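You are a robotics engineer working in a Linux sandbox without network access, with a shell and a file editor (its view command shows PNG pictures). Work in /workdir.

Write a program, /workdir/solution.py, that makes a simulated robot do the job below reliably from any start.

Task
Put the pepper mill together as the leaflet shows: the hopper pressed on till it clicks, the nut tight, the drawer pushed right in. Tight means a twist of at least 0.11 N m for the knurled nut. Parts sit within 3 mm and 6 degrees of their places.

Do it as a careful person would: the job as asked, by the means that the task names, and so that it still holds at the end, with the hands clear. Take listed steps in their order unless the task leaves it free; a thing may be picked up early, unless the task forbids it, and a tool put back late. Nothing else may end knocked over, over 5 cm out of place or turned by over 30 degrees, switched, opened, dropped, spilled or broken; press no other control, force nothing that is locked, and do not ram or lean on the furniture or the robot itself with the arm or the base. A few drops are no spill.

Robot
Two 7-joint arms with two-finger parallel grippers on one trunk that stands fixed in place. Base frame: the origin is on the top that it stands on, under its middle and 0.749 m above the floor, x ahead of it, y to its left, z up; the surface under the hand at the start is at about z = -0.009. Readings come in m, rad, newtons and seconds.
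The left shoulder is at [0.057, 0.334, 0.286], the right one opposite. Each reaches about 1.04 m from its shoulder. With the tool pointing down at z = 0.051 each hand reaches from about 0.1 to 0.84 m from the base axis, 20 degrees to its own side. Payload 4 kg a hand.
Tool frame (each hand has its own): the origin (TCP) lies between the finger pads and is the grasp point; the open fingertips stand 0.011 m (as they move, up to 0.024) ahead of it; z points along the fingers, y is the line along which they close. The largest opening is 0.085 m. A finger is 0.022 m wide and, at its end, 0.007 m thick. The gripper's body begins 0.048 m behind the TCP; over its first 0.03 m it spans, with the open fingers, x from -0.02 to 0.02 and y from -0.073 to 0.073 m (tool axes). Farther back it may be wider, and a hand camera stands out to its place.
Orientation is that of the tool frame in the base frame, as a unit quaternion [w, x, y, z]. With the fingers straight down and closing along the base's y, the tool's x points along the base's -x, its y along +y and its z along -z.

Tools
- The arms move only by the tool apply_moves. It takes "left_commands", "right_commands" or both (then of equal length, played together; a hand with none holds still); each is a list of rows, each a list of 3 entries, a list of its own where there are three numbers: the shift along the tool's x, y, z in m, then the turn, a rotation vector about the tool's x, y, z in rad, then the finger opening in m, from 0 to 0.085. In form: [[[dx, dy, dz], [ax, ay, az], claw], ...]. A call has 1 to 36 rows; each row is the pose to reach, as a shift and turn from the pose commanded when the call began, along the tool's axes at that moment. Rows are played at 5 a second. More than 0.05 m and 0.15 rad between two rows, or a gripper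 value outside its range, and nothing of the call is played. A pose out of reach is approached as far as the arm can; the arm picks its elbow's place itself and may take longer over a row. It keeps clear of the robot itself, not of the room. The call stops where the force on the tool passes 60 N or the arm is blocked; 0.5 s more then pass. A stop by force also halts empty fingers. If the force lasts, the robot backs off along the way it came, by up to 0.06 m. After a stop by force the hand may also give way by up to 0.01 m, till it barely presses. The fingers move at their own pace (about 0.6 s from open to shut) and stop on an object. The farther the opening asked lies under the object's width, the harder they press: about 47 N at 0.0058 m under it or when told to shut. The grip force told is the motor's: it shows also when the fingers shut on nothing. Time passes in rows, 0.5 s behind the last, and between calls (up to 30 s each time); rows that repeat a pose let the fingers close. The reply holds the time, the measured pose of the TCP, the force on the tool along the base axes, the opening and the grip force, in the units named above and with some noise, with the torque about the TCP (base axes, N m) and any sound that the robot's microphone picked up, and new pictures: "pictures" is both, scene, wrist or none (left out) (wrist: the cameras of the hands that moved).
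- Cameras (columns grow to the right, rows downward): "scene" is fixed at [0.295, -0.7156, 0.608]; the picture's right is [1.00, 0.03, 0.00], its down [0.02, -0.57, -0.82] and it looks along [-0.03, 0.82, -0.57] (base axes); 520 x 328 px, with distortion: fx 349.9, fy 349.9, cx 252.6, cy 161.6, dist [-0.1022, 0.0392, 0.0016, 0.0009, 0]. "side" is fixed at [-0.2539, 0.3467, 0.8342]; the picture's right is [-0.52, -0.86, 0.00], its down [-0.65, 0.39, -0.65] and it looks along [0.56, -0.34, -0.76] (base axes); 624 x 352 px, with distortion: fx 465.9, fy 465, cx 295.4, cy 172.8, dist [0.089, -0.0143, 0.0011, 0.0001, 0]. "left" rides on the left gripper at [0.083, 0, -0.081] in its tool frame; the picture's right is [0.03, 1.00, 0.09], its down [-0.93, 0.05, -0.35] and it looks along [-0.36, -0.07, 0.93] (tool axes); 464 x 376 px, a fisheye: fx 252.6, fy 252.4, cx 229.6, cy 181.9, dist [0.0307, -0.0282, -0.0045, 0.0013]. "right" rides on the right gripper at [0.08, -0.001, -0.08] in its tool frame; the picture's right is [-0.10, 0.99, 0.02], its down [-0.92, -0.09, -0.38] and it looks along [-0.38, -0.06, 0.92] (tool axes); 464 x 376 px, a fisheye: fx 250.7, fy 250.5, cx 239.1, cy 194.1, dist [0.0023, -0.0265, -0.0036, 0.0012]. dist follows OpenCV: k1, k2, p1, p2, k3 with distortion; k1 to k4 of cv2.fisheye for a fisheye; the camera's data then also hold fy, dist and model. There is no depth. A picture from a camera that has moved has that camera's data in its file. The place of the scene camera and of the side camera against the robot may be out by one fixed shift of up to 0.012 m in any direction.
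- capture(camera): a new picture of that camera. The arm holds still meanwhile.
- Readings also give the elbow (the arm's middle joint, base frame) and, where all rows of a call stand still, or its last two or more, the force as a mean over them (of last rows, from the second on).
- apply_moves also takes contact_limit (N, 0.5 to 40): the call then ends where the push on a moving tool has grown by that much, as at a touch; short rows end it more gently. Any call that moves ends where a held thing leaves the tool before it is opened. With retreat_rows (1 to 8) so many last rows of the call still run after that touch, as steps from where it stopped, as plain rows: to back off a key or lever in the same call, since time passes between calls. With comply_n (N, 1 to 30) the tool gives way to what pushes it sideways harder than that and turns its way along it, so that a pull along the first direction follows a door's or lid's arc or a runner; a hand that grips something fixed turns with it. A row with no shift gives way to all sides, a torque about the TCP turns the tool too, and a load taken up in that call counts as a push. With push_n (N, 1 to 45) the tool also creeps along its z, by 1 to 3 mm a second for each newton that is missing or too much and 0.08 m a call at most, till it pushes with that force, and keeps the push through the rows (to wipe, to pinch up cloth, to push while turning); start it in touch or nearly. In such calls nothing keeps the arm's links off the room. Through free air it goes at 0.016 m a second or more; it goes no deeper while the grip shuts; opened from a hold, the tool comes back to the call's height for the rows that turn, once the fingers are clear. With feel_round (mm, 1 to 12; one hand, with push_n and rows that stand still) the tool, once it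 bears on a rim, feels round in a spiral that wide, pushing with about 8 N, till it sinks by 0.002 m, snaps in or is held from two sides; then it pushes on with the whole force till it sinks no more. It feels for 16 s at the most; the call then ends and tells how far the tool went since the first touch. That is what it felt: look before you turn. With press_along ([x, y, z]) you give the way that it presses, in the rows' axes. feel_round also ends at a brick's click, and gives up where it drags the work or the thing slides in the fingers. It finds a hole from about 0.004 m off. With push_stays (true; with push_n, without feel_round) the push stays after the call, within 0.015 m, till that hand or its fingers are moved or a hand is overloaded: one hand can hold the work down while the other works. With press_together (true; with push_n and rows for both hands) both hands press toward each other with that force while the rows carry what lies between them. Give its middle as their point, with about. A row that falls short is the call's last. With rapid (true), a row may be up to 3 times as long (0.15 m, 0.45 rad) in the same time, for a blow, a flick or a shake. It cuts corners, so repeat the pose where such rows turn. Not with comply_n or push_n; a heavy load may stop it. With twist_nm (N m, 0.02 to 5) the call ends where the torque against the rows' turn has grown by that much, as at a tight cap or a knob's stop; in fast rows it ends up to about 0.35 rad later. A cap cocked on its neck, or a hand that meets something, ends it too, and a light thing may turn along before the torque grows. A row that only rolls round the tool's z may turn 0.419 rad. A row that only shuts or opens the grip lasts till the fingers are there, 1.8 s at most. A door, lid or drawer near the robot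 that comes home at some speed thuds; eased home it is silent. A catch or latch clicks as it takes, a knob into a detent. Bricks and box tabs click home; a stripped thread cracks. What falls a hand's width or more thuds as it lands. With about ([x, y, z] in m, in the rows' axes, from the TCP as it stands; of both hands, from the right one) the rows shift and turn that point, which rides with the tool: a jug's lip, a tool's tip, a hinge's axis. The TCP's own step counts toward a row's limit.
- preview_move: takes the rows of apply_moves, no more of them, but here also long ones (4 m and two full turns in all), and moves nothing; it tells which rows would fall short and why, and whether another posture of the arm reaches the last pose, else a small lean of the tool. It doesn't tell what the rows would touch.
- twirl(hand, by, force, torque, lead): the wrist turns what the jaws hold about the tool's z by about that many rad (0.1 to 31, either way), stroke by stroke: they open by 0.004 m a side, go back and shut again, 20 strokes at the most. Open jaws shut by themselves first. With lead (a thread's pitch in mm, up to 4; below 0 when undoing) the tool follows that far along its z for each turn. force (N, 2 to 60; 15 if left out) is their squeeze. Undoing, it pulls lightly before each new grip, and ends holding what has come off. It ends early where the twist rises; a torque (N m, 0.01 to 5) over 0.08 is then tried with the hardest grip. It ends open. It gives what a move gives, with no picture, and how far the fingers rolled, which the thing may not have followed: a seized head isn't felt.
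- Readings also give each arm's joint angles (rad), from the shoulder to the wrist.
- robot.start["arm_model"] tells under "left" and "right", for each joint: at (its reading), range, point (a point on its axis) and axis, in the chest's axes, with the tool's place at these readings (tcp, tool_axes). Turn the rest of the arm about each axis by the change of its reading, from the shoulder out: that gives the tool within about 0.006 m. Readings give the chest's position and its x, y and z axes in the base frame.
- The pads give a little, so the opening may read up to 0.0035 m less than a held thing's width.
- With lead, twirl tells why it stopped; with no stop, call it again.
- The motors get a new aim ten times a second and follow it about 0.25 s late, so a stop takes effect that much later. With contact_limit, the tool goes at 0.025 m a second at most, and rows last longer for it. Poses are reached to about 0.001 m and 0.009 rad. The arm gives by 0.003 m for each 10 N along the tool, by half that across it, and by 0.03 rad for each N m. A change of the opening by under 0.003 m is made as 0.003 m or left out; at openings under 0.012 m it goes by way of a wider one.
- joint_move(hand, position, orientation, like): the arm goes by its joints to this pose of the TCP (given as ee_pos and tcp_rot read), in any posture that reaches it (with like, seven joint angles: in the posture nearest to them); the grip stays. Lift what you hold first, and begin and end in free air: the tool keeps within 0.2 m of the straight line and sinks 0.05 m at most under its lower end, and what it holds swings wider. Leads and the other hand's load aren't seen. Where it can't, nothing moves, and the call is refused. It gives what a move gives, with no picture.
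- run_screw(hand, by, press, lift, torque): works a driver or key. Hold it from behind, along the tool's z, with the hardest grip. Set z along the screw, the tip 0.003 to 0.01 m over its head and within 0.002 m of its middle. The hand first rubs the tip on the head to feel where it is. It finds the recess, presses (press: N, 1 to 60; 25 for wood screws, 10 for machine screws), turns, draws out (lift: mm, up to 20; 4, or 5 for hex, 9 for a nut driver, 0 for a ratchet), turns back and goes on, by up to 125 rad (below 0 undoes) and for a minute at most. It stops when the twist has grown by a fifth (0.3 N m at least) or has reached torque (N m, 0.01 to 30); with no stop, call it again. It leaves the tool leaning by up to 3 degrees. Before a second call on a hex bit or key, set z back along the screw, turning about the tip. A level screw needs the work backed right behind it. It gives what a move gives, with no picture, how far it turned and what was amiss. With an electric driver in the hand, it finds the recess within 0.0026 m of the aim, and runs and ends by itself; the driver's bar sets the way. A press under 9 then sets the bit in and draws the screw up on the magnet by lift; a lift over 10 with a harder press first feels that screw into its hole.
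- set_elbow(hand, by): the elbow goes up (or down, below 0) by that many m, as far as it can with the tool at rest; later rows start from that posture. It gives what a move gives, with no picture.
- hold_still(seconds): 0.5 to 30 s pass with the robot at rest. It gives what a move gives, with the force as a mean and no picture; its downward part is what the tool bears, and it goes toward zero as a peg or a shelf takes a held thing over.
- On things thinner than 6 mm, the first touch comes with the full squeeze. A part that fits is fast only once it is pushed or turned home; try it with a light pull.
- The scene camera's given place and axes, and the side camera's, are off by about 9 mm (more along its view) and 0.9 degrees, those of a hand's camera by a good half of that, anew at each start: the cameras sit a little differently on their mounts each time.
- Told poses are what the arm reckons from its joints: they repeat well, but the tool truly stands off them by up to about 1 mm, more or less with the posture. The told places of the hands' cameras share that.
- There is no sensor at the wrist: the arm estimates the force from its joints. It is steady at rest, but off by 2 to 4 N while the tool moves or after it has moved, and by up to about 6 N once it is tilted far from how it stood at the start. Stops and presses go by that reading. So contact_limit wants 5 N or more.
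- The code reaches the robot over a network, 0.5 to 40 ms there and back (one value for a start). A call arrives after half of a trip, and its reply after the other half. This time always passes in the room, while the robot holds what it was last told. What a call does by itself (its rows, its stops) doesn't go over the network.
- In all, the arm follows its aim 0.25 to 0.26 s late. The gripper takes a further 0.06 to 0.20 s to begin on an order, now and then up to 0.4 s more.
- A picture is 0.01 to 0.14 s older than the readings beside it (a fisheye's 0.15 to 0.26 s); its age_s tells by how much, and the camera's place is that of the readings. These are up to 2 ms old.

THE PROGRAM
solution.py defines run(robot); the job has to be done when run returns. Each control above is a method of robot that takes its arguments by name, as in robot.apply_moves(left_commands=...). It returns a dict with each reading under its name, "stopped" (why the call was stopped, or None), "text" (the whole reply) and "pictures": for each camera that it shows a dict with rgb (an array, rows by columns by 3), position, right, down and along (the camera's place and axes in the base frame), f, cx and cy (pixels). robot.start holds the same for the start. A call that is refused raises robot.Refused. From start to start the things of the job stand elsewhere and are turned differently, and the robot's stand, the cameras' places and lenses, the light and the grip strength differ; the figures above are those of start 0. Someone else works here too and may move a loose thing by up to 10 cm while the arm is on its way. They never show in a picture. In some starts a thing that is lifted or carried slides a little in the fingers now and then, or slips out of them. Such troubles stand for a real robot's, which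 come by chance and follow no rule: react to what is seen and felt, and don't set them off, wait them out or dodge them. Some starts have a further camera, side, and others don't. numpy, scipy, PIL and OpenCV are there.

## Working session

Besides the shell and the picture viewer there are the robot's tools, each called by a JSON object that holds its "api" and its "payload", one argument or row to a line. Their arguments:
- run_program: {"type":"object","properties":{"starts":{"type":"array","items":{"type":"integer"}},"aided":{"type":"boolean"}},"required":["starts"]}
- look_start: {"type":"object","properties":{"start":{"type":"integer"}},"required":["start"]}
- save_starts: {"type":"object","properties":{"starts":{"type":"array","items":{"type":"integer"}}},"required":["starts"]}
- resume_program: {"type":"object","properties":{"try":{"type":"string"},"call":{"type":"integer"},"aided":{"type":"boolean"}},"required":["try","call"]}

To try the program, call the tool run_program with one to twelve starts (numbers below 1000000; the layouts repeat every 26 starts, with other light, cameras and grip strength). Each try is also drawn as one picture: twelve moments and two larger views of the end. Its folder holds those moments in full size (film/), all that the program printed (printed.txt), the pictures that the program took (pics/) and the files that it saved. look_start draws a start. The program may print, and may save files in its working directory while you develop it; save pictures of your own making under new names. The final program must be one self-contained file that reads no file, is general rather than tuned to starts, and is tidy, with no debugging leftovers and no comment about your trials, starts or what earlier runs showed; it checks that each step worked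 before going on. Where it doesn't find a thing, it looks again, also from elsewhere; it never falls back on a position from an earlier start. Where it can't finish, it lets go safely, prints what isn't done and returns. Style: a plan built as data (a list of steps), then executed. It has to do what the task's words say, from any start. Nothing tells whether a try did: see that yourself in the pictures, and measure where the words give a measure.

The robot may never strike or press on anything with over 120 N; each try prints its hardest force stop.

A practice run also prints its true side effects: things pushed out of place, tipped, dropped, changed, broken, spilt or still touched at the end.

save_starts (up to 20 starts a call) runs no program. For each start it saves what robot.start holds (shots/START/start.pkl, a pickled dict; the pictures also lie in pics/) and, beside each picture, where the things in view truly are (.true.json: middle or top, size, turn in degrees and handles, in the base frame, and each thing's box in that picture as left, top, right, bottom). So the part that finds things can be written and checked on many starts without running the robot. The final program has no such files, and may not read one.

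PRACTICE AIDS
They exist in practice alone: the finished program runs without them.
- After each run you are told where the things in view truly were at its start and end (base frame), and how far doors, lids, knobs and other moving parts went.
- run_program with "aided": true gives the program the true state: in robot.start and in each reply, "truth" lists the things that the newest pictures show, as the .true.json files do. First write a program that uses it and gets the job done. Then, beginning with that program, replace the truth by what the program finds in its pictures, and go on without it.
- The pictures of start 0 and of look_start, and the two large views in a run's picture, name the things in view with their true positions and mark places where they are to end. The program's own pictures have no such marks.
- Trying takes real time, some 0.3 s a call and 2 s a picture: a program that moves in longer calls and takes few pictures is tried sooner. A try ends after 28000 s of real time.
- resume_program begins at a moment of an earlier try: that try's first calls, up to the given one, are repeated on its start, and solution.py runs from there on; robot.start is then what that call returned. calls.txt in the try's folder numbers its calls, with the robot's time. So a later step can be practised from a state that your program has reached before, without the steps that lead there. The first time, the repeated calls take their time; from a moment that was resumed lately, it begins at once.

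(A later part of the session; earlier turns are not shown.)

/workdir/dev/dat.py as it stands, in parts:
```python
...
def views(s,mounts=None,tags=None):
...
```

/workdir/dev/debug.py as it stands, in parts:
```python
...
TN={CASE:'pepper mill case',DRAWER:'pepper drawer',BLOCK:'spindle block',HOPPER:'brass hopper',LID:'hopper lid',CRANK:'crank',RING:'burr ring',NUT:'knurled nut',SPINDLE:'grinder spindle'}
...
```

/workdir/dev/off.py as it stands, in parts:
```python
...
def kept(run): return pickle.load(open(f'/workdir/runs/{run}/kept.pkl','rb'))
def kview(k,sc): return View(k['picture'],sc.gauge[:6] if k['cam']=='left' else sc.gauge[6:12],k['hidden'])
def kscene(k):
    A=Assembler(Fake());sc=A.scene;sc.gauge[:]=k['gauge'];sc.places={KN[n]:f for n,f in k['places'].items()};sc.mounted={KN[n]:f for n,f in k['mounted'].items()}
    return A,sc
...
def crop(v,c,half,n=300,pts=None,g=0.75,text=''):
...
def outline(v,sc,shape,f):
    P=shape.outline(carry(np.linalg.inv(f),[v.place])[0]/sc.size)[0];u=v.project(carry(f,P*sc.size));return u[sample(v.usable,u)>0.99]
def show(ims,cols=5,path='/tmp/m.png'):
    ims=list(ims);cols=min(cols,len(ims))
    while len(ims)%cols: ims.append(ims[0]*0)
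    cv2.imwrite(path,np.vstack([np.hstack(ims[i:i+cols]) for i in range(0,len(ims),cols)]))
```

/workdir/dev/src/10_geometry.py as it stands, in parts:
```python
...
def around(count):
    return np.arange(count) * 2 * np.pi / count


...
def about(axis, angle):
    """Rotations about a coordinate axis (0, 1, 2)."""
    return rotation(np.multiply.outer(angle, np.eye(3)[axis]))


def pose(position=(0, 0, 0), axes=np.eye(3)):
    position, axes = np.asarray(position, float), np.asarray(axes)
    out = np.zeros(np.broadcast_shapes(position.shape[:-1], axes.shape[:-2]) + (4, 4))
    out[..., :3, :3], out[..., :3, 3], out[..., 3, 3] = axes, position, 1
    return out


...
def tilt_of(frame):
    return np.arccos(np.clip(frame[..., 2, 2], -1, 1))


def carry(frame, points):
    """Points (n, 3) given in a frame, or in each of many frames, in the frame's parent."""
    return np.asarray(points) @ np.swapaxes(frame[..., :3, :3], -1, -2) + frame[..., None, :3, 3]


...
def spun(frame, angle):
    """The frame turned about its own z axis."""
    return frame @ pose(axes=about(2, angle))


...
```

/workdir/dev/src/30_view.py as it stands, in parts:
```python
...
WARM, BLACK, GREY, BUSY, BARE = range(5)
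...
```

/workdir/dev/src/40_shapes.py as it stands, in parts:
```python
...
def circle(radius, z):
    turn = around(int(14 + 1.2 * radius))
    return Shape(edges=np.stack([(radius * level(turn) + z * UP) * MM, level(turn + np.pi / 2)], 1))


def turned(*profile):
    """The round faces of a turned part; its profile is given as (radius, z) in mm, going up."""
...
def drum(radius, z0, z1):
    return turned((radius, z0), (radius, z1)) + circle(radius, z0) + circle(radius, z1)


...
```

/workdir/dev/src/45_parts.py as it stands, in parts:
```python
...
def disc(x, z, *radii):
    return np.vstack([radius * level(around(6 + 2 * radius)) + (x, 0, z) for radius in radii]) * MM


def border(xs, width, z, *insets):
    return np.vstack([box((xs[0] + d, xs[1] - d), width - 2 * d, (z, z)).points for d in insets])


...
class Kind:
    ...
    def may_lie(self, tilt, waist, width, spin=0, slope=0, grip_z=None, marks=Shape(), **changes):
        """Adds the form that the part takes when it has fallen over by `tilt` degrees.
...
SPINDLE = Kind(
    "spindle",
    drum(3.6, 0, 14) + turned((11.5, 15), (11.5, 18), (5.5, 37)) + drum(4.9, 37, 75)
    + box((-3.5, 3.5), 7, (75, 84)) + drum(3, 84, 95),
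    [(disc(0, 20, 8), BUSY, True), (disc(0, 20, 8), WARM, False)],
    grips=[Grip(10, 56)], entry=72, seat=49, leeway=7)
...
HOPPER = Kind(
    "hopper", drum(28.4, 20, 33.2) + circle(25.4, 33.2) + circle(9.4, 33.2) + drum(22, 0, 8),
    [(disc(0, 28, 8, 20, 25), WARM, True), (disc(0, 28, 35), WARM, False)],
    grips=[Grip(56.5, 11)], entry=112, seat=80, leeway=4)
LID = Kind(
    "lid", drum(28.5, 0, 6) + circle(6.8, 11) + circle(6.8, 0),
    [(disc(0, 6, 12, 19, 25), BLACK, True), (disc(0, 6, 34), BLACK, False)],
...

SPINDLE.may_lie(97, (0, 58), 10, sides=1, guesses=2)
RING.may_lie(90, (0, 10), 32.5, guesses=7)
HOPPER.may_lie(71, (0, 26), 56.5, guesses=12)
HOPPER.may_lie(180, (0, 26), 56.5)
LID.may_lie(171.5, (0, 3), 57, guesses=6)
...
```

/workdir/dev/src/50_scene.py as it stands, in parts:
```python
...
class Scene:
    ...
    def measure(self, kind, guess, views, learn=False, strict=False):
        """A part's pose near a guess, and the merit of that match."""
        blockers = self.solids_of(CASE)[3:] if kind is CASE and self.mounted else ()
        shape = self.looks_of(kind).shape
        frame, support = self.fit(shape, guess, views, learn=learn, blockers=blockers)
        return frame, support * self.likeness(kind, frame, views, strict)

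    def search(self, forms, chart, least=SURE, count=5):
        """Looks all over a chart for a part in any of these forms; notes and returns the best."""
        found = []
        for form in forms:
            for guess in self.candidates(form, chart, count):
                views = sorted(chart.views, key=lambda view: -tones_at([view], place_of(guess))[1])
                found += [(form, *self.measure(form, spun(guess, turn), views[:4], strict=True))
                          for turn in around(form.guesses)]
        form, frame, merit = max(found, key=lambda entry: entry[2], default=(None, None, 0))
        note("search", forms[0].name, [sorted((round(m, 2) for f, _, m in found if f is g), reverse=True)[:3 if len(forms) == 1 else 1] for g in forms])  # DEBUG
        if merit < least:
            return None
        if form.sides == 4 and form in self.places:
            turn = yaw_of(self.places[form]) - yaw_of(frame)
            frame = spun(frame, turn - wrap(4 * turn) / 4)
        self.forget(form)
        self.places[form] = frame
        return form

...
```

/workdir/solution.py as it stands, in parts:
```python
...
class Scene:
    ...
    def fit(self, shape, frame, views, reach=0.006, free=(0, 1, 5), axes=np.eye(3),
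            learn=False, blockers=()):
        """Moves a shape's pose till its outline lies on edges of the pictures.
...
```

```bash
cd /workdir; cat dev/debug.py dev/resume.sh dev/off.py dev/t8.py dev/lg.sh dev/kp.py; ls runs; cat dev/x_lay.py
```

```text
import pickle,traceback,time
np.set_printoptions(precision=2,suppress=True,linewidth=170,legacy='1.25')
LOG=[];CALLS=[0];KEPT=[];TRUTH={}
TN={CASE:'pepper mill case',DRAWER:'pepper drawer',BLOCK:'spindle block',HOPPER:'brass hopper',LID:'hopper lid',CRANK:'crank',RING:'burr ring',NUT:'knurled nut',SPINDLE:'grinder spindle'}
def note(*a): LOG.append(f"[{CALLS[0]}] "+' '.join(str(x) for x in a))
def keep(H,arm,picture,hidden):
    h=H.held
    KEPT.append(dict(call=CALLS[0],cam=arm.name,picture=dict(picture),hidden=hidden,tool=arm.tool,width=arm.width,gauge=H.scene.gauge.copy(),truth=dict(TRUTH),
        places={k.name:f.copy() for k,f in H.scene.places.items()},mounted={k.name:f.copy() for k,f in H.scene.mounted.items()},held=h and (h.kind.name,h.tool.copy())))
    if h and TN[h.kind] in TRUTH:
        t=TRUTH[TN[h.kind]];P=h.kind.shape.points;c=carry(H.held_frame,[(P.min(0)+P.max(0))/2*H.scene.size])[0]
        note('  in hand',len(KEPT)-1,h.kind.name,(t['centre']-c)@arm.tool[:3,:3]*1000,'tilt',t['tilt'])
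def check(H,k):
    if TN[k] not in TRUTH: return
    t=TRUTH[TN[k]];y=np.radians(t['yaw']);c=np.array(t['centre']);f=H.scene.places[k]
    if k is CRANK: c=c-(t['size'][0]-t['size'][1])/2*level(y)
    if k in(DRAWER,CASE): y-=np.pi/2
    if k is DRAWER: c=c-0.0095*level(y)
    c[2]=t['foot_top_z'][0];note('  err',k.name,(f[:3,3]-c)*1000,round(np.degrees(wrap(yaw_of(f)-y)),1) if k.sides else '')
_call=Rig.call
def call(self,control,**a):
    CALLS[0]+=1;r=_call(self,control,**a)
    for t in r.get('truth',[]): TRUTH[t['name']]=t
    odd=[k for k in r if 'reach' in k or 'short' in k]
    if odd or r.get('heard') or control=='joint_move' or (r['stopped'] and 'as much as was asked' not in r['stopped']): note('  >',control,r['stopped'],odd,r.get('heard',''))
    return r
Rig.call=call
_run=run
STATES={}
_carry=carry_out
def carry_out(A,step):
    n=PLAN.index(step);sc=A.scene
    if not A.held:
        STATES[n]=dict(call=CALLS[0],gauge=sc.gauge.copy(),known=sc.known.copy(),boards=[(b.frame,b.half) for b in sc.boards],
            places={k.name:f.copy() for k,f in sc.places.items()},mounted={k.name:f.copy() for k,f in sc.mounted.items()},worker=A.worker and A.worker.name,
            claws=[a.claw for a in A.rig.arms],readings={k:v for k,v in A.rig.readings.items() if k!='pictures'},
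            extra={k:copy.deepcopy(v) for k,v in vars(A).items() if k not in('rig','scene','worker','held','barred')})
        if sc.clutter: STATES['clutter']=dict(sides=sc.clutter.sides,gaps=np.float16(sc.clutter.gaps))
    return _carry(A,step)
def run(robot):
    t=time.process_time()
    try: _run(robot)
    except Exception:
        LOG.append(traceback.format_exc());print(traceback.format_exc()[-500:])
    finally:
        note('cpu',time.process_time()-t);open('log.txt','w').write('\n'.join(LOG)+'\n');pickle.dump(KEPT,open('kept.pkl','wb'));pickle.dump(STATES,open('states.pkl','wb'))
#!/bin/bash
# usage: resume.sh runs/NNN_startS step [laststep]
cd /workdir
cat > /tmp/res.py <<P
def _run(robot):
    S=pickle.load(open('/workdir/$1/states.pkl','rb'));s=S[$2]
    start=dict(s['readings']);start.update(robot.start)
    class R:
        def __getattr__(self,k): return start if k=='start' else getattr(robot,k)
    A=Assembler(R());sc=A.scene;K={k.name:k for k in TN};CALLS[0]=s['call']
    sc.gauge[:]=s['gauge'];sc.known=s['known'];sc.boards=[Solid(*b) for b in s['boards']]
    sc.places={K[k]:f for k,f in s['places'].items()};sc.mounted={K[k]:f for k,f in s['mounted'].items()}
    sc.clutter=Clutter.__new__(Clutter);sc.clutter.sides=S['clutter']['sides'];sc.clutter.gaps=np.float64(S['clutter']['gaps'])
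    for a,c in zip(A.rig.arms,s['claws']):
        a.claw=c
        if a.name==s['worker']: A.worker=a
    vars(A).update(s['extra'])
    if 'experiment' in globals(): return experiment(A)
    for step in PLAN[$2:${3:-99}+1]:
        if not carry_out(A,step): break
P
cat /tmp/res.py $4 > /tmp/res2.py
dev/build.sh /tmp/res2.py
python -c "import pickle;print('call',pickle.load(open('/workdir/$1/states.pkl','rb'))[$2]['call'])"
import pickle,sys,glob,numpy as np,cv2
sys.path.insert(0,'/workdir/dev')
for f in sorted(glob.glob('/workdir/dev/src/*.py'))+['/workdir/dev/debug.py']: exec(compile(open(f).read(),f,'exec'))
KN={k.name:k for k in TN}
class Fake:
    def __init__(s,n=0): s.start=pickle.load(open(f'/workdir/shots/{n}/start.pkl','rb'))
def kept(run): return pickle.load(open(f'/workdir/runs/{run}/kept.pkl','rb'))
def kview(k,sc): return View(k['picture'],sc.gauge[:6] if k['cam']=='left' else sc.gauge[6:12],k['hidden'])
def kscene(k):
    A=Assembler(Fake());sc=A.scene;sc.gauge[:]=k['gauge'];sc.places={KN[n]:f for n,f in k['places'].items()};sc.mounted={KN[n]:f for n,f in k['mounted'].items()}
    return A,sc
def state(run,n):
    S=pickle.load(open(run if '/' in run else f'/workdir/runs/{run}/states.pkl','rb'));s=S[n]
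    A=Assembler(Fake());sc=A.scene;A.rig.readings.update(s['readings'])
    sc.gauge[:]=s['gauge'];sc.known=s['known'];sc.boards=[Solid(*b) for b in s['boards']]
    sc.places={KN[k]:f for k,f in s['places'].items()};sc.mounted={KN[k]:f for k,f in s['mounted'].items()}
    sc.clutter=Clutter.__new__(Clutter);sc.clutter.sides=S['clutter']['sides'];sc.clutter.gaps=np.float64(S['clutter']['gaps'])
    for a in A.rig.arms:
        if a.name==s['worker']: A.worker=a
    return A,sc
def crop(v,c,half,n=300,pts=None,g=0.75,text=''):
    u=v.project(np.array(c,float));r=half/length(np.array(c)-v.place)*v.focal[0];k=n/2/r
    M=np.array([[k,0,n/2-k*u[0]],[0,k,n/2-k*u[1]]])
    im=cv2.warpAffine(np.ascontiguousarray(v.rgb[:,:,::-1]),M,(n,n),flags=cv2.INTER_CUBIC)
    im=np.uint8(255*np.clip(im/max(1,np.percentile(im,99)),0,1)**g)
    for P,col in (pts or []):
        for q in P: cv2.circle(im,tuple(int(round(x*8)) for x in M@[q[0],q[1],1]),8,col,-1,cv2.LINE_AA,3)
    cv2.putText(im,text,(3,13),0,0.45,(0,0,255),1)
    return im
def outline(v,sc,shape,f):
    P=shape.outline(carry(np.linalg.inv(f),[v.place])[0]/sc.size)[0];u=v.project(carry(f,P*sc.size));return u[sample(v.usable,u)>0.99]
def show(ims,cols=5,path='/tmp/m.png'):
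    ims=list(ims);cols=min(cols,len(ims))
    while len(ims)%cols: ims.append(ims[0]*0)
    cv2.imwrite(path,np.vstack([np.hstack(ims[i:i+cols]) for i in range(0,len(ims),cols)]))
exec(open('/workdir/dev/off.py').read())
CASES=[('024_start6',RING,35,37,40),('027_start22',HOPPER,27,29,33),('027_start24',HOPPER,18,20,24),('027_start11',HOPPER,27,29,33),('027_start8',SPINDLE,30,32,36),('028_start15',SPINDLE,56,58,62),('028_start19',SPINDLE,95,97,101),('028_start20',SPINDLE,53,55,59),
('027_start8',DRAWER,18,20,24),('027_start11',DRAWER,18,20,24),('027_start22',DRAWER,18,20,24),('027_start16',DRAWER,18,20,24),('028_start15',LID,20,22,26),('028_start19',LID,27,29,33),('028_start15',NUT,42,44,48),('028_start20',NUT,31,33,37),('028_start20',CRANK,42,44,48),('028_start10',CRANK,35,37,41)]
ims=[]
for run,kind,a,b,c in CASES:
    if len(sys.argv)>1 and kind.name not in sys.argv: continue
    K=kept(run);A,sc=kscene(K[b]);t=K[c-1]['truth'][TN[kind]];sc.forget(kind);LOG.clear();t0=time.time()
    far=[kview(k,sc) for k in K[a:b]];near=[kview(k,sc) for k in K[b:c]];out=[]
    for V,half,kw in ((far,0.33,{}),(near,0.05,dict(least=0.03,count=1))):
        f=sc.search(kind.forms,sc.chart(kind,V,t['centre'],half),**kw)
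        if f:
            P=kind.shape.points;F=sc.places[f];cc=carry(F,carry(f.within,[(P.min(0)+P.max(0))/2])*sc.size)[0]
            out+=[LOG[-1].split(kind.name)[1],round(np.degrees(tilt_of(f.within))),((cc-t['centre'])*1000).round(),round(np.degrees(yaw_of(F)))]
        else: out+=[LOG[-1].split(kind.name)[1],None]
    print(run[9:],kind.name,t['tilt'],*out,round(time.time()-t0))
    if f: ims.append(crop(near[0],t['centre'],max(t['size'])*0.75,220,[(outline(near[0],sc,f.shape,F),(0,255,0))],text=run[9:]))
show(ims,6)
#!/bin/bash
# lg.sh run from to  : condensed log between call numbers
awk -v a=${2:-0} -v b=${3:-99999} '{n=$1; gsub(/[\[\]]/,"",n); if(n+0>=a && n+0<=b || $1 !~ /^\[/) print}' /workdir/runs/$1/log.txt | grep -v 'joint_move None' | grep -Ev "${4:-XXXX}" | cut -c1-200
import sys,pickle,numpy as np,cv2
# kp.py run from to [cols] [scale]
K=pickle.load(open(f'/workdir/runs/{sys.argv[1]}/kept.pkl','rb'))
a,b=int(sys.argv[2]),int(sys.argv[3]);cols=int(sys.argv[4]) if len(sys.argv)>4 else 3;sc=float(sys.argv[5]) if len(sys.argv)>5 else 1
ims=[]
for i,k in enumerate(K):
    if a<=k['call']<=b:
        im=cv2.resize(np.ascontiguousarray(k['picture']['rgb'][...,::-1]),None,fx=sc,fy=sc,interpolation=cv2.INTER_CUBIC if sc>1 else cv2.INTER_AREA)
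        cv2.putText(im,f"{i} c{k['call']} {k['cam'][0]}",(4,14),0,0.5,(0,255,255),1);ims.append(im)
while len(ims)%cols: ims.append(ims[0]*0)
cv2.imwrite('/tmp/m.png',np.vstack([np.hstack(ims[i:i+cols]) for i in range(0,len(ims),cols)]));print(len(ims))
002_start1
004_start0
005_start0
006_start9
007_start9
008_start9
009_start9
010_start9
011_start9
012_start9
013_start9
014_start9
015_start9
016_start9
017_start9
018_start0
018_start14
019_start0
019_start14
020_start1
020_start10
020_start11
020_start12
020_start2
020_start3
020_start4
020_start5
020_start6
020_start7
020_start8
020_start9
021_start13
021_start15
021_start16
021_start17
021_start18
021_start19
021_start20
021_start21
021_start22
021_start23
021_start24
021_start25
022_start10
022_start9
023_start9
024_start0
024_start1
024_start2
024_start3
024_start4
024_start5
024_start6
024_start7
025_start0
026_start0
027_start11
027_start13
027_start16
027_start22
027_start24
027_start8
028_start10
028_start12
028_start15
028_start18
028_start19
028_start20
def _run(robot):
    A=Assembler(robot);sc=A.scene;rng=np.random.default_rng(int(abs(robot.start['left_ee_pos'][0])*1e4))
    for step in PLAN[:2]: carry_out(A,step)
    A.worker=A.rig.arms[0]
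    for kind in (LID,NUT,HOPPER,CRANK,SPINDLE):
      for attempt in range(3):
        try:
            ang={LID:2.1,SPINDLE:1.57,CRANK:1.5,HOPPER:2.9,NUT:rng.choice([1.7,2.3])}[kind]
            ax=0 if kind is CRANK else 1
            R=about(ax,ang*(rng.choice([-1,1]) if ax==0 else -1));P=kind.shape.points;c=(P.min(0)+P.max(0))/2
            def goals():
                spots,costs=A.free_spots(kind,0.06);costs=costs+8*length(spots-(0.35,0,0));i=np.argsort(costs)[:16:4]
                G=[];C=[]
                for j in i:
                    for h in (0.03,0.05,0.08,0.12,0.17,0.22):
                        for pre in (around(24)[:1] if kind.sides else around(8)):
                            G.append(pose(spots[j]+h*UP,about(2,around(8))@R@about(2,pre))@pose(-c));C+=[h*20-4]*8
                return np.concatenate(G)[:,None],np.array(C)
            if not A.fetch(kind,goals,leans=(0.8,-0.8,0.45,-0.45,0.3,-0.3,0)): note('no way',kind.name);break
            h=A.held;A.go(h.arm,h.goal@h.tool);A.let_go(0.04);h.arm.rest(5);h.arm.nudge(0.08*UP);h.arm.fingers(WIDE_OPEN)
            p=carry(h.goal,[c])[0];hh=p[2];p[2]=0
            n0=len(KEPT);A.overlook(p);t=TRUTH[TN[kind]];p=np.array(t['centre']);A.overlook(p);n1=len(KEPT)
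            if t['tilt']==0: note('upright',kind.name);sc.places[kind]=pose(np.r_[p[:2],sc.table]);continue
            arm=min(A.rig.arms,key=lambda a:A.upright_strain(a,p[None],0.08)[0]);A.open_wide(arm)
            A.tour(arm,[A.viewpoint(arm,np.r_[p[:2],t['foot_top_z'][1]],hd,(0.06,0.1,0.15)) for hd in around(4)])
            note('LAID',kind.name,n0,n1,len(KEPT),round(hh,2),t);break
        except Setback as e:
            note('!!',e)
            if A.held: A.let_go(0.04)
            for a in A.rig.arms: A.rise(a,a.width)
            if kind not in sc.places: break
    A.withdraw()
```

View /workdir/start0/pics/000_scene.png

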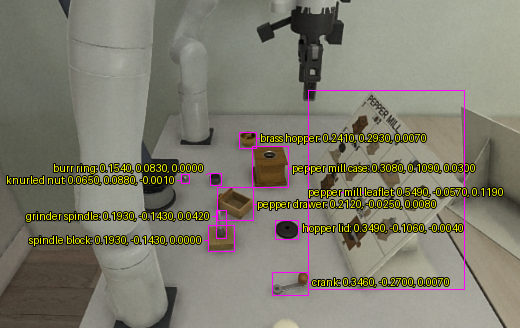

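```bash
cd /workdir; cat > /tmp/v.py <<'E'
exec(open('/workdir/dev/off.py').read())
ims=[]
for run,kind,a,b,c in [('027_start22',HOPPER,27,29,33),('027_start24',HOPPER,18,20,24),('027_start11',HOPPER,27,29,33),('027_start8',SPINDLE,30,32,36),('028_start15',SPINDLE,56,58,62)]:
    K=kept(run);A,sc=kscene(K[b]);t=K[c-1]['truth'][TN[kind]];print(run,t,sc.table,sc.size)
    for k in K[a+1:c]: ims.append(crop(kview(k,sc),t['centre'],max(t['size'])*0.75,240,text=run[9:]))
show(ims,5)
E
python /tmp/v.py
```

```text
027_start22 {'name': 'brass hopper', 'centre': [0.214, 0.19, 0.018], 'size': [0.057, 0.057, 0.033], 'yaw': 41.0, 'tilt': 71, 'foot_top_z': [-0.018, 0.053]} -0.007254119528932937 1.0036931073297521
027_start24 {'name': 'brass hopper', 'centre': [0.075, -0.002, 0.016], 'size': [0.056, 0.056, 0.033], 'yaw': -129.0, 'tilt': 71, 'foot_top_z': [-0.022, 0.053]} -0.008669424395220556 0.982418890843153
027_start11 {'name': 'brass hopper', 'centre': [0.343, -0.128, 0.01], 'size': [0.054, 0.054, 0.031], 'yaw': 125.0, 'tilt': 0, 'foot_top_z': [-0.006, 0.026]} -0.002949054378633226 0.9482236854445572
027_start8 {'name': 'grinder spindle', 'centre': [0.16, -0.198, 0.006], 'size': [0.023, 0.023, 0.092], 'yaw': 53.0, 'tilt': 97, 'foot_top_z': [-0.012, 0.024]} -0.0011374657855180868 0.9714733110558696
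028_start15 {'name': 'grinder spindle', 'centre': [0.123, -0.102, 0.005], 'size': [0.023, 0.023, 0.093], 'yaw': -50.0, 'tilt': 97, 'foot_top_z': [-0.014, 0.025]} -0.0031553264997470124 0.976600074804884
```

View /tmp/m.png

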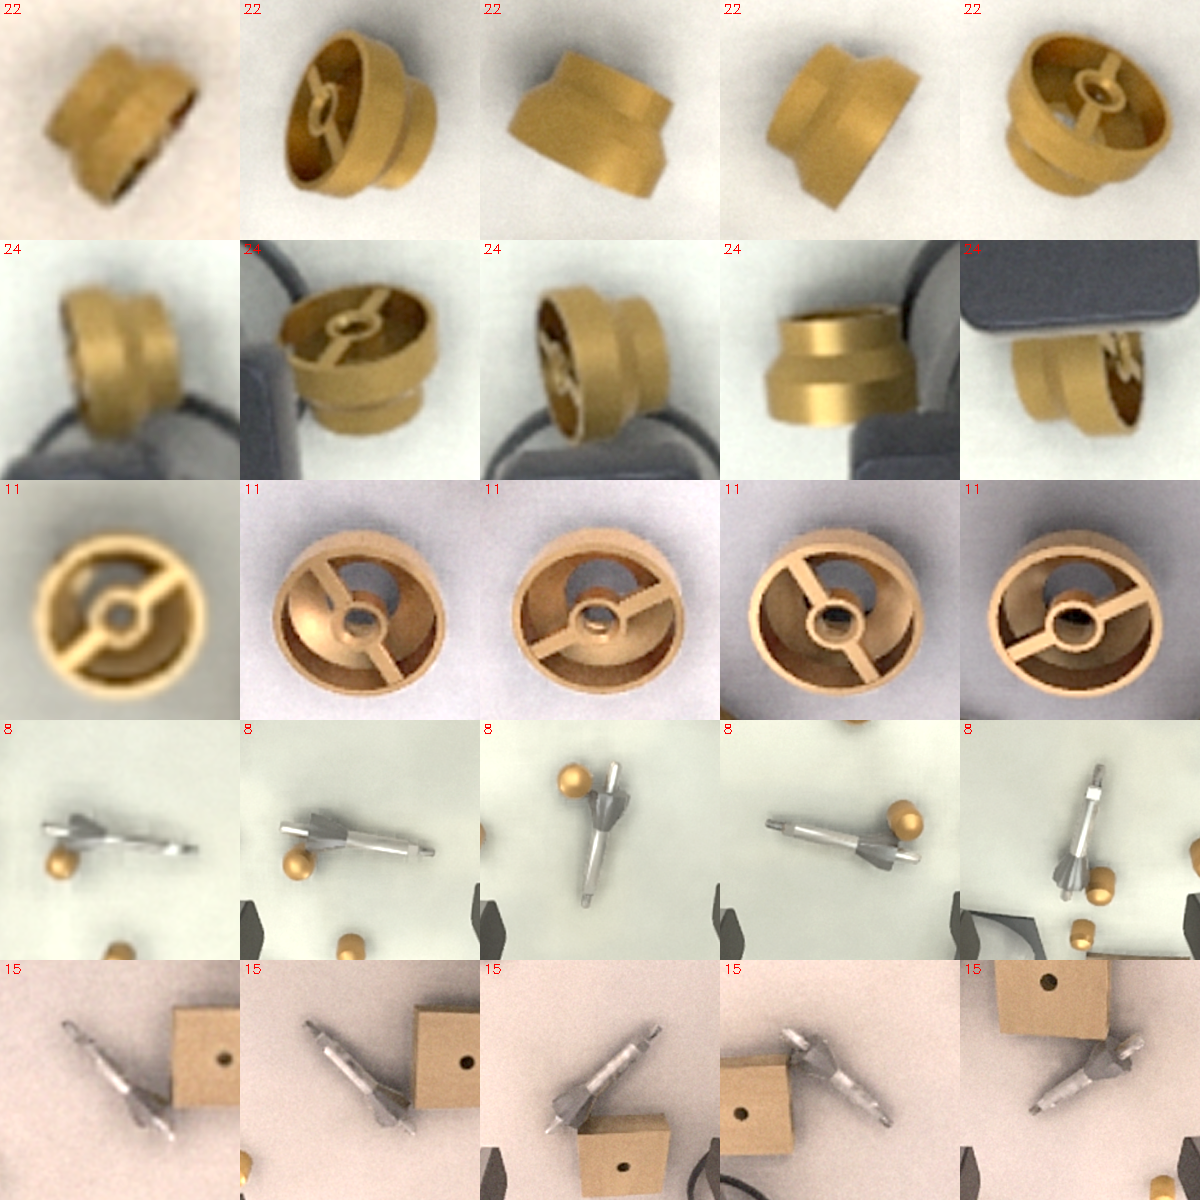

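```bash
cd /workdir; cat > /tmp/v.py <<'E'
exec(open('/workdir/dev/off.py').read())
def hop(r0,h0,h1): return drum(28.4,h1,33.2)+circle(25.4,33.2)+circle(9.4,33.2)+drum(r0,0,h0)+turned((r0,h0),(28.4,h1))
D=[]
for run,kind,a,b,c in [('027_start22',HOPPER,27,29,33),('027_start24',HOPPER,18,20,24)]:
    K=kept(run);A,sc=kscene(K[b]);t=K[c-1]['truth'][TN[kind]];V=[kview(k,sc) for k in K[b:c]]
    best=max((sc.fit(hop(22,11,21),pose(t['centre'],about(2,y)@about(1,np.radians(71)))@pose((0,0,-0.0166*sc.size)),V,0.004,free=range(6)) for y in around(12)),key=lambda e:e[1])
    D.append((sc,V,best[0],t));print(best[1],np.degrees(tilt_of(best[0])))
R=[]
for r0 in (20,21,22,23):
  for h0 in (9,10.5,12):
    for h1 in (19.5,21,22.5):
        R.append((sum(sc.fit(hop(r0,h0,h1),f,V,0.002,free=range(6))[1] for sc,V,f,t in D)/2,r0,h0,h1))
R.sort(reverse=True);print(np.array(R[:6]));ims=[]
for sc,V,f,t in D:
    s=hop(*R[0][1:]);f=sc.fit(s,f,V,0.002,free=range(6))[0];print(np.degrees(tilt_of(f)),(carry(f,s.points*sc.size)[:,2].min()-sc.table)*1000)
    ims+=[crop(v,t['centre'],0.04,300,[(outline(v,sc,s,f),(0,255,0))]) for v in V]
show(ims,4)
E
python /tmp/v.py
```

```text
0.4268316398094499 70.79595226895862
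0.35312963324441665 71.04192103056887
[[ 0.43 22.   10.5  19.5 ]
 [ 0.41 22.   12.   19.5 ]
 [ 0.41 21.   10.5  19.5 ]
 [ 0.41 22.    9.   19.5 ]
 [ 0.4  21.    9.   19.5 ]
 [ 0.4  21.   12.   19.5 ]]
70.78415807686505 -0.6567136419184626
71.3615770222953 -1.3422551573299482
```

View /tmp/m.png

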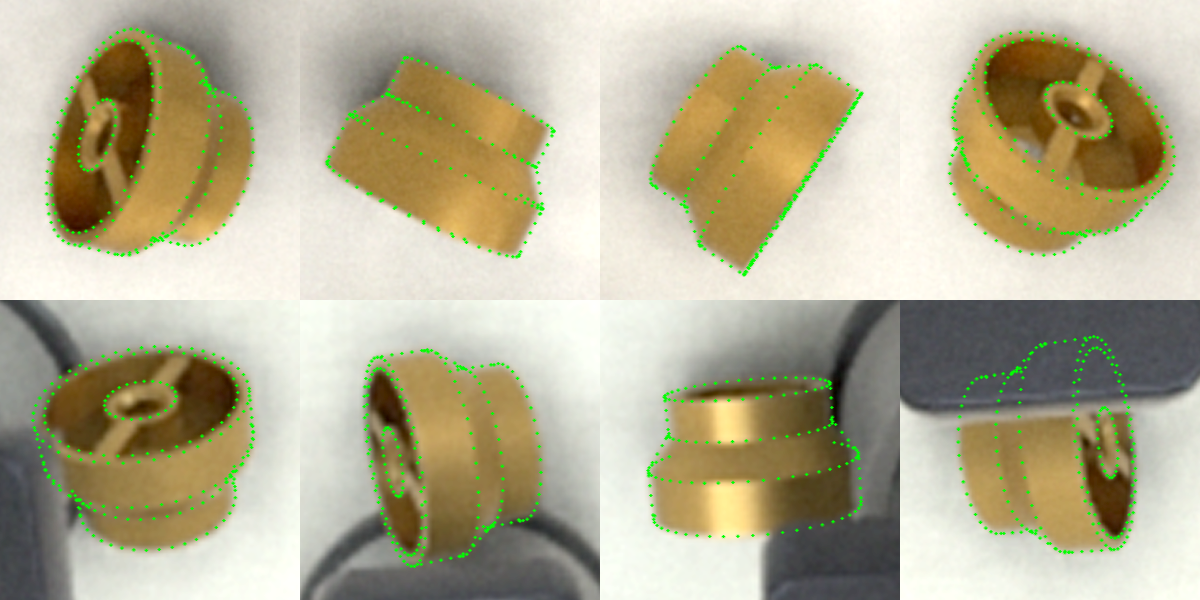

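```bash
cd /workdir; python - <<'E'
import re
p='dev/src/45_parts.py';s=open(p).read()
s=s.replace('''    "hopper", drum(28.4, 20, 33.2) + circle(25.4, 33.2) + circle(9.4, 33.2) + drum(22, 0, 8),''','''    "hopper", drum(28.4, 20, 33.2) + circle(25.4, 33.2) + circle(9.4, 33.2) + drum(21.7, 0, 10.5)
    + turned((21.7, 10.5), (28.4, 20)),''')
s=s.replace('''SPINDLE.may_lie(97, (0, 58), 10, sides=1, guesses=2)''','''SPINDLE.may_lie(97, (0, 58), 10, sides=1, patches=[
    (disc(-35, 11, 3, 6), GREY, True), (border((-55, 35), 8, 7, 0), BUSY, True),
    (border((-72, 52), 46, 7, 0), BUSY, False), (border((-72, 52), 46, 7, 0), GREY, False)])''')
s=s.replace("circle(6.8, 11) + circle(6.8, 0)","circle(6.8, 11) + circle(5.8, 0)")
s=s.replace("HOPPER.may_lie(180, (0, 26), 56.5)","HOPPER.may_lie(180, (0, 26), 56.5, marks=circle(19.5, 0))")
open(p,'w').write(s)
p='dev/src/50_scene.py';s=open(p).read()
s=s.replace('''                found += [(form, *self.measure(form, spun(guess, turn), views[:4], strict=True))
                          for turn in around(form.guesses)]''','''                middle = form.patches[0][0].mean(0)
                found += [(form, *self.measure(form, each, views[:4], strict=True))
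                          for each in spun(guess @ pose(middle), around(form.guesses)) @ pose(-middle)]''')
open(p,'w').write(s)
p='dev/t8.py';s=open(p).read()
s=s.replace("sc.search(kind.forms,","sc.search([f for f in kind.forms if f is not SPINDLE],")
open(p,'w').write(s)
E
python dev/t8.py hopper spindle lid
```

```text
22 hopper 71  [[0.18], [0.43], [0.16]] 71 [-0. -0.  1.] -117  [[0.13], [0.45], [0.11]] 71 [0. 0. 1.] -118 5
24 hopper 71  [[0.09], [0.13], [0.09]] None  [[0.11], [0.33], [0.11]] 71 [-0. -0.  1.] 90 5
11 hopper 0  [[0.55], [0.24], [0.34]] 0 [ 2. -1.  3.] 1  [[0.44], [0.15], [0.14]] 0 [ 0. -0.  3.] -2 5
8 spindle 97  [[0.23, 0.16, 0.1]] 97 [-1.  1.  1.] 73  [[0.15]] 97 [-0. -0.  1.] 73 2
15 spindle 97  [[0.21, 0.09, 0.09]] 97 [-2. -1.  0.] -138  [[0.2]] 97 [-1.  0.  0.] -139 2
19 spindle 97  [[0.15, 0.08, 0.07]] None  [[0.13]] 97 [ 0. -1.  0.] -70 2
20 spindle 97  [[0.21, 0.16, 0.12]] 97 [-1. -2.  0.] -135  [[0.12]] 97 [ 0. -1.  0.] -135 2
15 lid 172  [[0.7], [0.71]] 172 [ 1. -2. -1.] -61  [[0.27], [0.35]] 172 [ 0. -0. -1.] 169 2
19 lid 171  [[0.71], [0.67]] 0 [-2.  1. -2.] 3  [[0.32], [0.36]] 172 [-2.  1. -1.] 175 1
```

View /tmp/m.png

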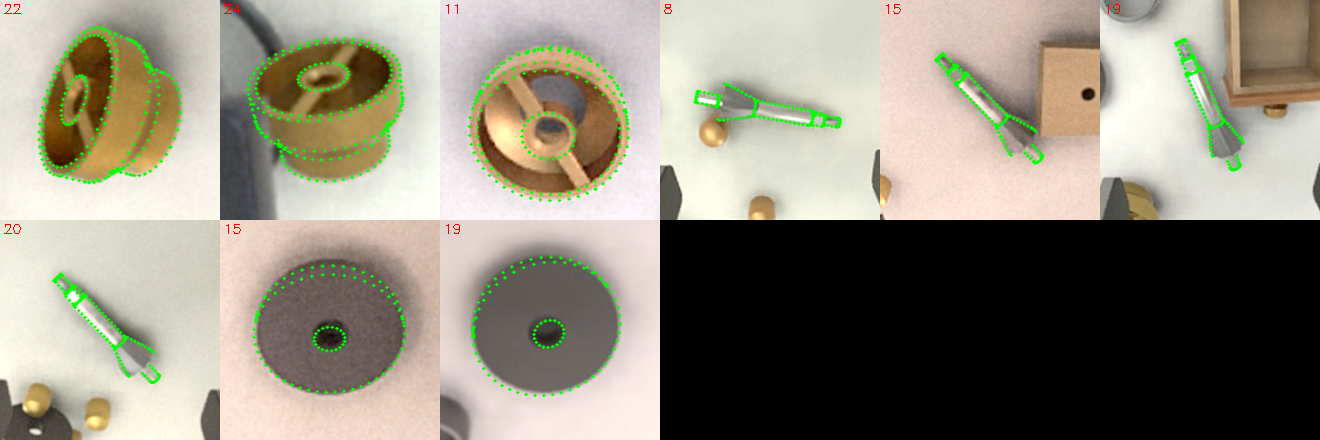

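```bash
cd /workdir; ls dev; for s in 0 1 2 3 4 7; do echo "--- $s"; grep -E "lower (hopper|nut)|heard|twirl|post|!!|err nut|grip nut" runs/024_start$s/log.txt | cut -c1-170 | head -24; done
```

```text
base0.py
base1.py
build.sh
camu.py
collect.py
dat.py
debug.py
e1.py
e10.py
e11.py
e12.py
e13.py
e14.py
e2.py
e3.py
e4.py
e5.py
e6.py
e7.py
e8.py
e9.py
handfit.py
kp.py
lay.py
lg.sh
mont.py
off.py
par.sh
resume.sh
showdata.py
src
t1.py
t2.py
t3.py
t4.py
t5.py
t6.py
t7.py
t8.py
tab.py
x_lay.py
--- 0
[202] lower hopper [0. 0. 0.] 0.0 True -0.2 [-0.12 -0.1 ] [-0.8 -0.7 -0.7]
[202] heard snap 14
[384]   err nut [ 0.12  1.24 -0.28] 
[390] grip nut 20.7 21.0 [-0.61  0.62 -0.41]
[406] lower nut [0. 0. 0.] 0.0 False -0.5 [-0.33 -0.03] [-0.2 -0.8  4.6]
[420] post 0.8321381337381428 [[0.11, -0.87, -0.49, 0.34], [-0.19, -0.5, 0.85, 0.05], [-0.98, 0.0, -0.22, 0.13]] (array([0.26, 1.03, 0.  , 1.82, 1.26, 1.43, 0.28]), 0.568
[438] twirl None 12.008 [ 0.9  1.1 -1.3] [ 0.   -0.01] 
[449] twirl None 12.008 [ 0.6 -0.2 -2. ] [-0.   -0.01] 
[460]   > twirl the twist at the wrist rose to the torque asked for [] 
[460] twirl the twist at the wrist rose to the torque asked for 9.809 [ 2.7  1.4 -1.4] [-0.  0.] 
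[472]   > twirl the twist at the wrist rose to the torque asked for [] 
[472] twirl the twist at the wrist rose to the torque asked for 0.035 [ 1.3  0.5 -0.4] [0.   0.01] 
--- 1
[142] !! the right hand was stopped: stopped in row 13 (right hand): the held thing left the tool; the commanded pose is now the measured one
[306] lower hopper [0. 0. 0.] 0.0 True 6.1 [-0.31  0.  ] [-0.1 -0.7  0.6]
[313] lower hopper [0.8 0.  0. ] 0.0 True 6.4 [-0.61  0.2 ] [-0.5 -2.   0.8]
[320] lower hopper [0.4  0.69 0.  ] 0.0 True 6.2 [-0.21 -0.19] [-0.9 -1.4  1.1]
[327] lower hopper [-0.4   0.69  0.  ] 0.0 True 6.1 [-0.21 -0.29] [-0.9 -2.3  1.3]
[334] lower hopper [-0.8  0.   0. ] 0.0 True 6.0 [-0.11 -0.1 ] [-1.3 -0.5  1.7]
[341] lower hopper [-0.4  -0.69  0.  ] 0.0 True 6.2 [ 0.09 -0.1 ] [-1.3 -1.2  0.2]
[348] lower hopper [ 0.4  -0.69  0.  ] 0.0 True 6.3 [-0.51  0.2 ] [-1.5 -1.3  0. ]
[355] lower hopper [1.6 0.  0. ] 0.0 True 6.2 [-0.31 -0.7 ] [-1.8 -0.1  0.4]
[362] lower hopper [1.13 1.13 0.  ] 0.0 True 6.7 [0.06 0.37] [-2.  -1.3  0.2]
[369] lower hopper [0.  1.6 0. ] 0.0 True 6.4 [ 0.29 -0.4 ] [-0.4 -1.5  1. ]
[376] lower hopper [-1.13  1.13  0.  ] 0.0 True 6.7 [0.12 0.27] [-0.9  0.2  0.2]
[383] lower hopper [-1.6  0.   0. ] 0.0 True 6.1 [0.09 0.  ] [-1.6 -0.8  1.1]
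[390] lower hopper [-1.13 -1.13  0.  ] 0.0 True 6.2 [ 0.12 -0.36] [-1.1 -1.5  0.1]
[397] lower hopper [-0.  -1.6  0. ] 0.0 True 6.2 [0.19 0.1 ] [ 0.  -0.7  0.8]
[404] lower hopper [ 1.13 -1.13  0.  ] 0.0 True 6.3 [0.26 0.54] [-2.4 -1.7  0.4]
[405] !! the hopper did not go into its seat
[450] lower hopper [0. 0. 0.] 0.0 True 1.6 [0.54 0.83] [-1.9  1.1 -1.9]
[453] heard  36
[584]   err nut [-2.22  3.72  0.74] 
[590] grip nut 21.1 21.6 [-0.19  0.79 -0.15]
[605] lower nut [0. 0. 0.] 0.0 False 0.0 [ 0.32 -0.1 ] [-1.9 -2.4  6.5]
[617] post 2.3921465581045536 [[-0.18, -0.87, 0.47, 0.11], [-0.31, 0.5, 0.81, 0.03], [-0.93, -0.0, -0.36, 0.15]] (array([-1.74,  1.02,  0.  ,  1.45,  0.34,  1.83,  0.22])
[640]   > twirl the jaws are shut, and hold nothing [] 
--- 2
[246] lower hopper [0. 0. 0.] 0.0 True 0.9 [-0.22 -0.03] [ 0.4 -0.9  1.4]
[247] heard snap 24
[317] !! the left hand touched something too early
[430]   err nut [-0.92 -0.59  0.7 ] 
[436] grip nut 21.6 22.0 [-0.39 -0.38 -0.16]
[454] lower nut [0. 0. 0.] 0.0 True -1.3 [0.12 0.06] [1.9 1.2 3.9]
[469] post 0.45643839409972076 [[0.06, -0.97, -0.25, 0.27], [-0.21, -0.26, 0.94, -0.11], [-0.98, 0.0, -0.22, 0.14]] (array([-0.25,  0.98,  0.  ,  2.34,  1.1 ,  1.27, -0.1
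[488] twirl None 12.008 [ 1.   1.2 -1.9] [-0.01 -0.01] 
[498] twirl None 12.008 [ 0.7 -0.7 -1.1] [-0.01 -0.01] 
[509]   > twirl the twist at the wrist rose to the torque asked for [] 
[509] twirl the twist at the wrist rose to the torque asked for 8.116 [ 2.7 -2.1 -0.4] [-0.01  0.  ] 
[519]   > twirl the twist at the wrist rose to the torque asked for [] 
[519] twirl the twist at the wrist rose to the torque asked for 0.157 [1.7 1.4 0.9] [0.   0.01] 
--- 3
[207] lower hopper [0. 0. 0.] 0.0 True 6.7 [0.32 0.22] [0.3 1.8 0. ]
[214] lower hopper [0.8 0.  0. ] 0.0 True 7.2 [-0.18  0.42] [-2.1  0.2  0.5]
[221] lower hopper [0.4  0.69 0.  ] 0.0 True 6.8 [ 0.22 -0.18] [-2.9 -1.4  1.6]
[228] lower hopper [-0.4   0.69  0.  ] 0.0 True 7.0 [0.22 0.22] [-1.2  1.  -0.5]
[235] lower hopper [-0.8  0.   0. ] 0.0 True 6.8 [0.02 0.62] [-1.1 -0.1  1.5]
[242] lower hopper [-0.4  -0.69  0.  ] 0.0 True 6.9 [-0.08  0.61] [-0.7 -0.3  0.6]
[249] lower hopper [ 0.4  -0.69  0.  ] 0.0 True 7.1 [-0.08  0.11] [-0.5 -0.8  0.2]
[256] lower hopper [1.6 0.  0. ] 0.0 True 6.7 [-0.08 -0.28] [-1.4 -0.1  0.1]
[263] lower hopper [1.13 1.13 0.  ] 0.0 True 6.9 [-0.21 -0.51] [-1.5  0.6 -1.7]
[270] lower hopper [0.  1.6 0. ] 0.0 True 7.2 [ 0.32 -0.28] [-0.6  0.5  0.8]
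[277] lower hopper [-1.13  1.13  0.  ] 0.0 True 7.2 [-0.15  0.49] [-3.2  1.2  0.7]
[284] lower hopper [-1.6  0.   0. ] 0.0 True 7.0 [0.22 0.62] [-1.   1.2  0.4]
[291] lower hopper [-1.13 -1.13  0.  ] 0.0 True 6.9 [0.45 0.75] [-0.3  0.1 -1.3]
[298] lower hopper [-0.  -1.6  0. ] 0.0 True 6.8 [0.62 0.92] [0.9 0.5 0.1]
[305] lower hopper [ 1.13 -1.13  0.  ] 0.0 True 6.8 [0.39 0.35] [-2.  -0.5 -0.4]
[306] !! the hopper did not go into its seat
[351] lower hopper [0. 0. 0.] 0.0 True 1.4 [-0.3   0.02] [-0.6 -0.6  1.3]
[354] heard snap 36
[525]   err nut [ 0.69 -1.05  0.46] 
[531] grip nut 22.0 22.4 [-0.14  0.1   0.38]
[559]   err nut [ 1.26  0.68 -0.09] 
[565] grip nut 21.6 22.4 [ 0.03 -0.22 -0.42]
[583] lower nut [0. 0. 0.] 0.0 True 0.5 [0.26 0.85] [-0.5  0.4  0.7]
[594] post 1.4136448877841528 [[0.11, 0.87, -0.49, 0.28], [0.19, -0.5, -0.85, -0.04], [-0.98, 0.0, -0.22, 0.15]] (array([-0.28,  0.97,  0.  ,  2.04, -1.3 ,  1.38, -0.13])
--- 4
[225] lower hopper [0. 0. 0.] 0.0 True 0.2 [-0.27  0.5 ] [-2.  -0.1  0.1]
[225] heard snap 14
[359]   err nut [-0.61 -0.73  0.74] 
[365] grip nut 20.4 20.4 [-0.67  0.98 -0.73]
[382] lower nut [0. 0. 0.] 0.0 False 0.7 [0.56 0.2 ] [-1.8 -0.1  5.5]
[394] post 0.5973407295406419 [[-0.19, -0.5, 0.85, 0.32], [-0.11, 0.87, 0.49, 0.03], [-0.98, -0.0, -0.22, 0.13]] (array([-1.57,  1.03,  0.  ,  1.83,  1.02,  1.49,  0.24])
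[412] twirl None 12.008 [-1.4 -1.2 -1.5] [-0.01  0.  ] 
[422] twirl None 12.008 [ 0.8  1.  -1.7] [0. 0.] 
[432] twirl None 12.008 [-0.6 -1.6 -1.8] [0.01 0.01] 
[443]   > twirl the twist at the wrist rose to the torque asked for [] 
[443] twirl the twist at the wrist rose to the torque asked for 8.186 [ 2.1 -3.6 -0.6] [0.01 0.01] 
[455]   > twirl the twist at the wrist rose to the torque asked for [] 
[455] twirl the twist at the wrist rose to the torque asked for 0.157 [ 1.6 -0.1  0.8] [ 0.01 -0.  ] 
[592] !! the case has been moved
[614] !! the drawer is not right in
[623] !! the right hand did not get to its place
[672] !! the drawer is not seen in the case
[707] !! the drawer is not seen in the case
--- 7
[237] lower hopper [0. 0. 0.] 0.0 True 1.3 [0.9  0.22] [0.5 2.  2. ]
[240] heard snap 36
[405]   err nut [-1.97 -0.1   0.41] 
[411] grip nut 21.3 21.4 [0.07 0.3  0.31]
[428] lower nut [0. 0. 0.] 0.0 True 1.2 [-0.25 -0.12] [-1.1  0.8  2. ]
[444] post 1.3735653787792774 [[-0.15, 0.71, 0.69, 0.26], [0.15, 0.71, -0.69, -0.14], [-0.98, 0.0, -0.22, 0.14]] (array([ 1.61,  1.  ,  0.  ,  1.99, -0.73,  1.46, -0.1 ])
[463] twirl None 11.711 [-0.1 -0.1 -0.8] [-0.   -0.01] 
[475] twirl None 11.711 [ 0.  -0.7 -1.8] [ 0.01 -0.  ] 
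[487] twirl None 11.711 [-0.2  1.8 -1.8] [ 0.   -0.01] 
[499]   > twirl the twist at the wrist rose to the torque asked for [] 
[499] twirl the twist at the wrist rose to the torque asked for 7.924 [ 0.5 -0.1 -2.3] [ 0.01 -0.01] 
[511]   > twirl the twist at the wrist rose to the torque asked for [] 
[511] twirl the twist at the wrist rose to the torque asked for 0.297 [-1.2 -1.3 -0.3] [ 0.01 -0.01] 
```

```bash
cd /workdir; cat dev/t7.py 2>/dev/null | head -50; dev/lg.sh 024_start0 380 999 "in hand|track|err case" | cut -c1-170
```

```text
from dat import *
for s in map(int,sys.argv[1:]):
    S=Scene(RIG.fixed_solids());A,m,T=views(s,S.gauge[:12],[TN[CASE]]);g,S.known,pl=pickle.load(open(f'/tmp/g{s}.pkl','rb'));S.gauge[:]=g
    F=pl['case'];y=true_xy(CASE,T[TN[CASE]])[1];F=spun(F,np.round(wrap(y-yaw_of(F))/(np.pi/2))*np.pi/2)
    F,sup=S.fit(CASE.shape,F,A,learn=True)
    one=np.array([S.fit(CASE.shape,F,[v])[0][:2,3]-F[:2,3] for v in A])
    print(s,[None if (x:=S.lintel_shade(spun(F,q),A)) is None else round(float(x),2) for q in around(4)],f'{sup:.2f} one {length(one).max()*1000:.2f} z{(S.table-T[TN[CASE]]["foot_top_z"][0])*1000:.1f}')
[384]   err nut [ 0.12  1.24 -0.28] 
[390] grip nut 20.7 21.0 [-0.61  0.62 -0.41]
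[406] lower nut [0. 0. 0.] 0.0 False -0.5 [-0.33 -0.03] [-0.2 -0.8  4.6]
[410] == the nut tight 628.9 410
[420] crank [0.27, 0.27, 0.27, 0.15, 0.14] [107.02  11.17]
[420] post 0.8321381337381428 [[0.11, -0.87, -0.49, 0.34], [-0.19, -0.5, 0.85, 0.05], [-0.98, 0.0, -0.22, 0.13]] (array([0.26, 1.03, 0.  , 1.82, 1.26, 1.43, 0.28]), 0.568
[438] twirl None 12.008 [ 0.9  1.1 -1.3] [ 0.   -0.01] 
[449] twirl None 12.008 [ 0.6 -0.2 -2. ] [-0.   -0.01] 
[460]   > twirl the twist at the wrist rose to the torque asked for [] 
[460] twirl the twist at the wrist rose to the torque asked for 9.809 [ 2.7  1.4 -1.4] [-0.  0.] 
[464]   > apply_moves None ['left hand out of reach, approached as far as the arm can'] 
[472]   > twirl the twist at the wrist rose to the torque asked for [] 
[472] twirl the twist at the wrist rose to the torque asked for 0.035 [ 1.3  0.5 -0.4] [0.   0.01] 
[480] == the crank pointing as on the leaflet 896.5 480
[489] crank [0.26, 0.26, 0.26, 0.12, 0.12] [-45.33   6.61]
[500]   > apply_moves stopped in row 3 (left hand): the held thing left the tool; the commanded pose is now the measured one [] 
[511] crank [0.27, 0.27, 0.26, 0.26, 0.13] [-45.96   3.86]
[534] crank [0.33, 0.33, 0.18, 0.16, 0.16] [-177.34    1.56]
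[534] == the drawer in its opening 980.5 534
[534] hold drawer ('right', -0.3, 62.5) 4.32
[546] hold drawer ('right', -0.3, 62.5) 4.47
[550]   err drawer [ 0.26 -0.54  0.06] -0.5
[556] grip drawer 61.2 61.0 [ 1.08  0.66 -1.06]
[561] search case [0.09, 0.08, 0.01]
[573] search case [0.41, 0.04, 0.04]
[579] search case []
[591] search case [0.42, 0.06, 0.05]
[601] floor -1.3134875795971659
[607] slid False [ 0.4 -0.3 -0.8]
[609] == the drawer right in 1110.4 609
[616] drawer [0.14, 0.2, 0.2, 0.12, 0.26, 0.53, 0.54, 0.54, 0.19, 0.1, 0.1] [34.46  0.87 10.  ] -0.0056416283822205955
[620] pushed False [-1.7  2.1 -0.1] 
[628] drawer [0.52, 0.52, 0.18, 0.13, 0.14, 0.09, 0.1, 0.1, 0.12, 0.13, 0.11] [ 5.76  0.77 10.  ] 0.0033545476826667467
[628] == the hands clear 1131.3 628
[632] cpu 45.894047906
```

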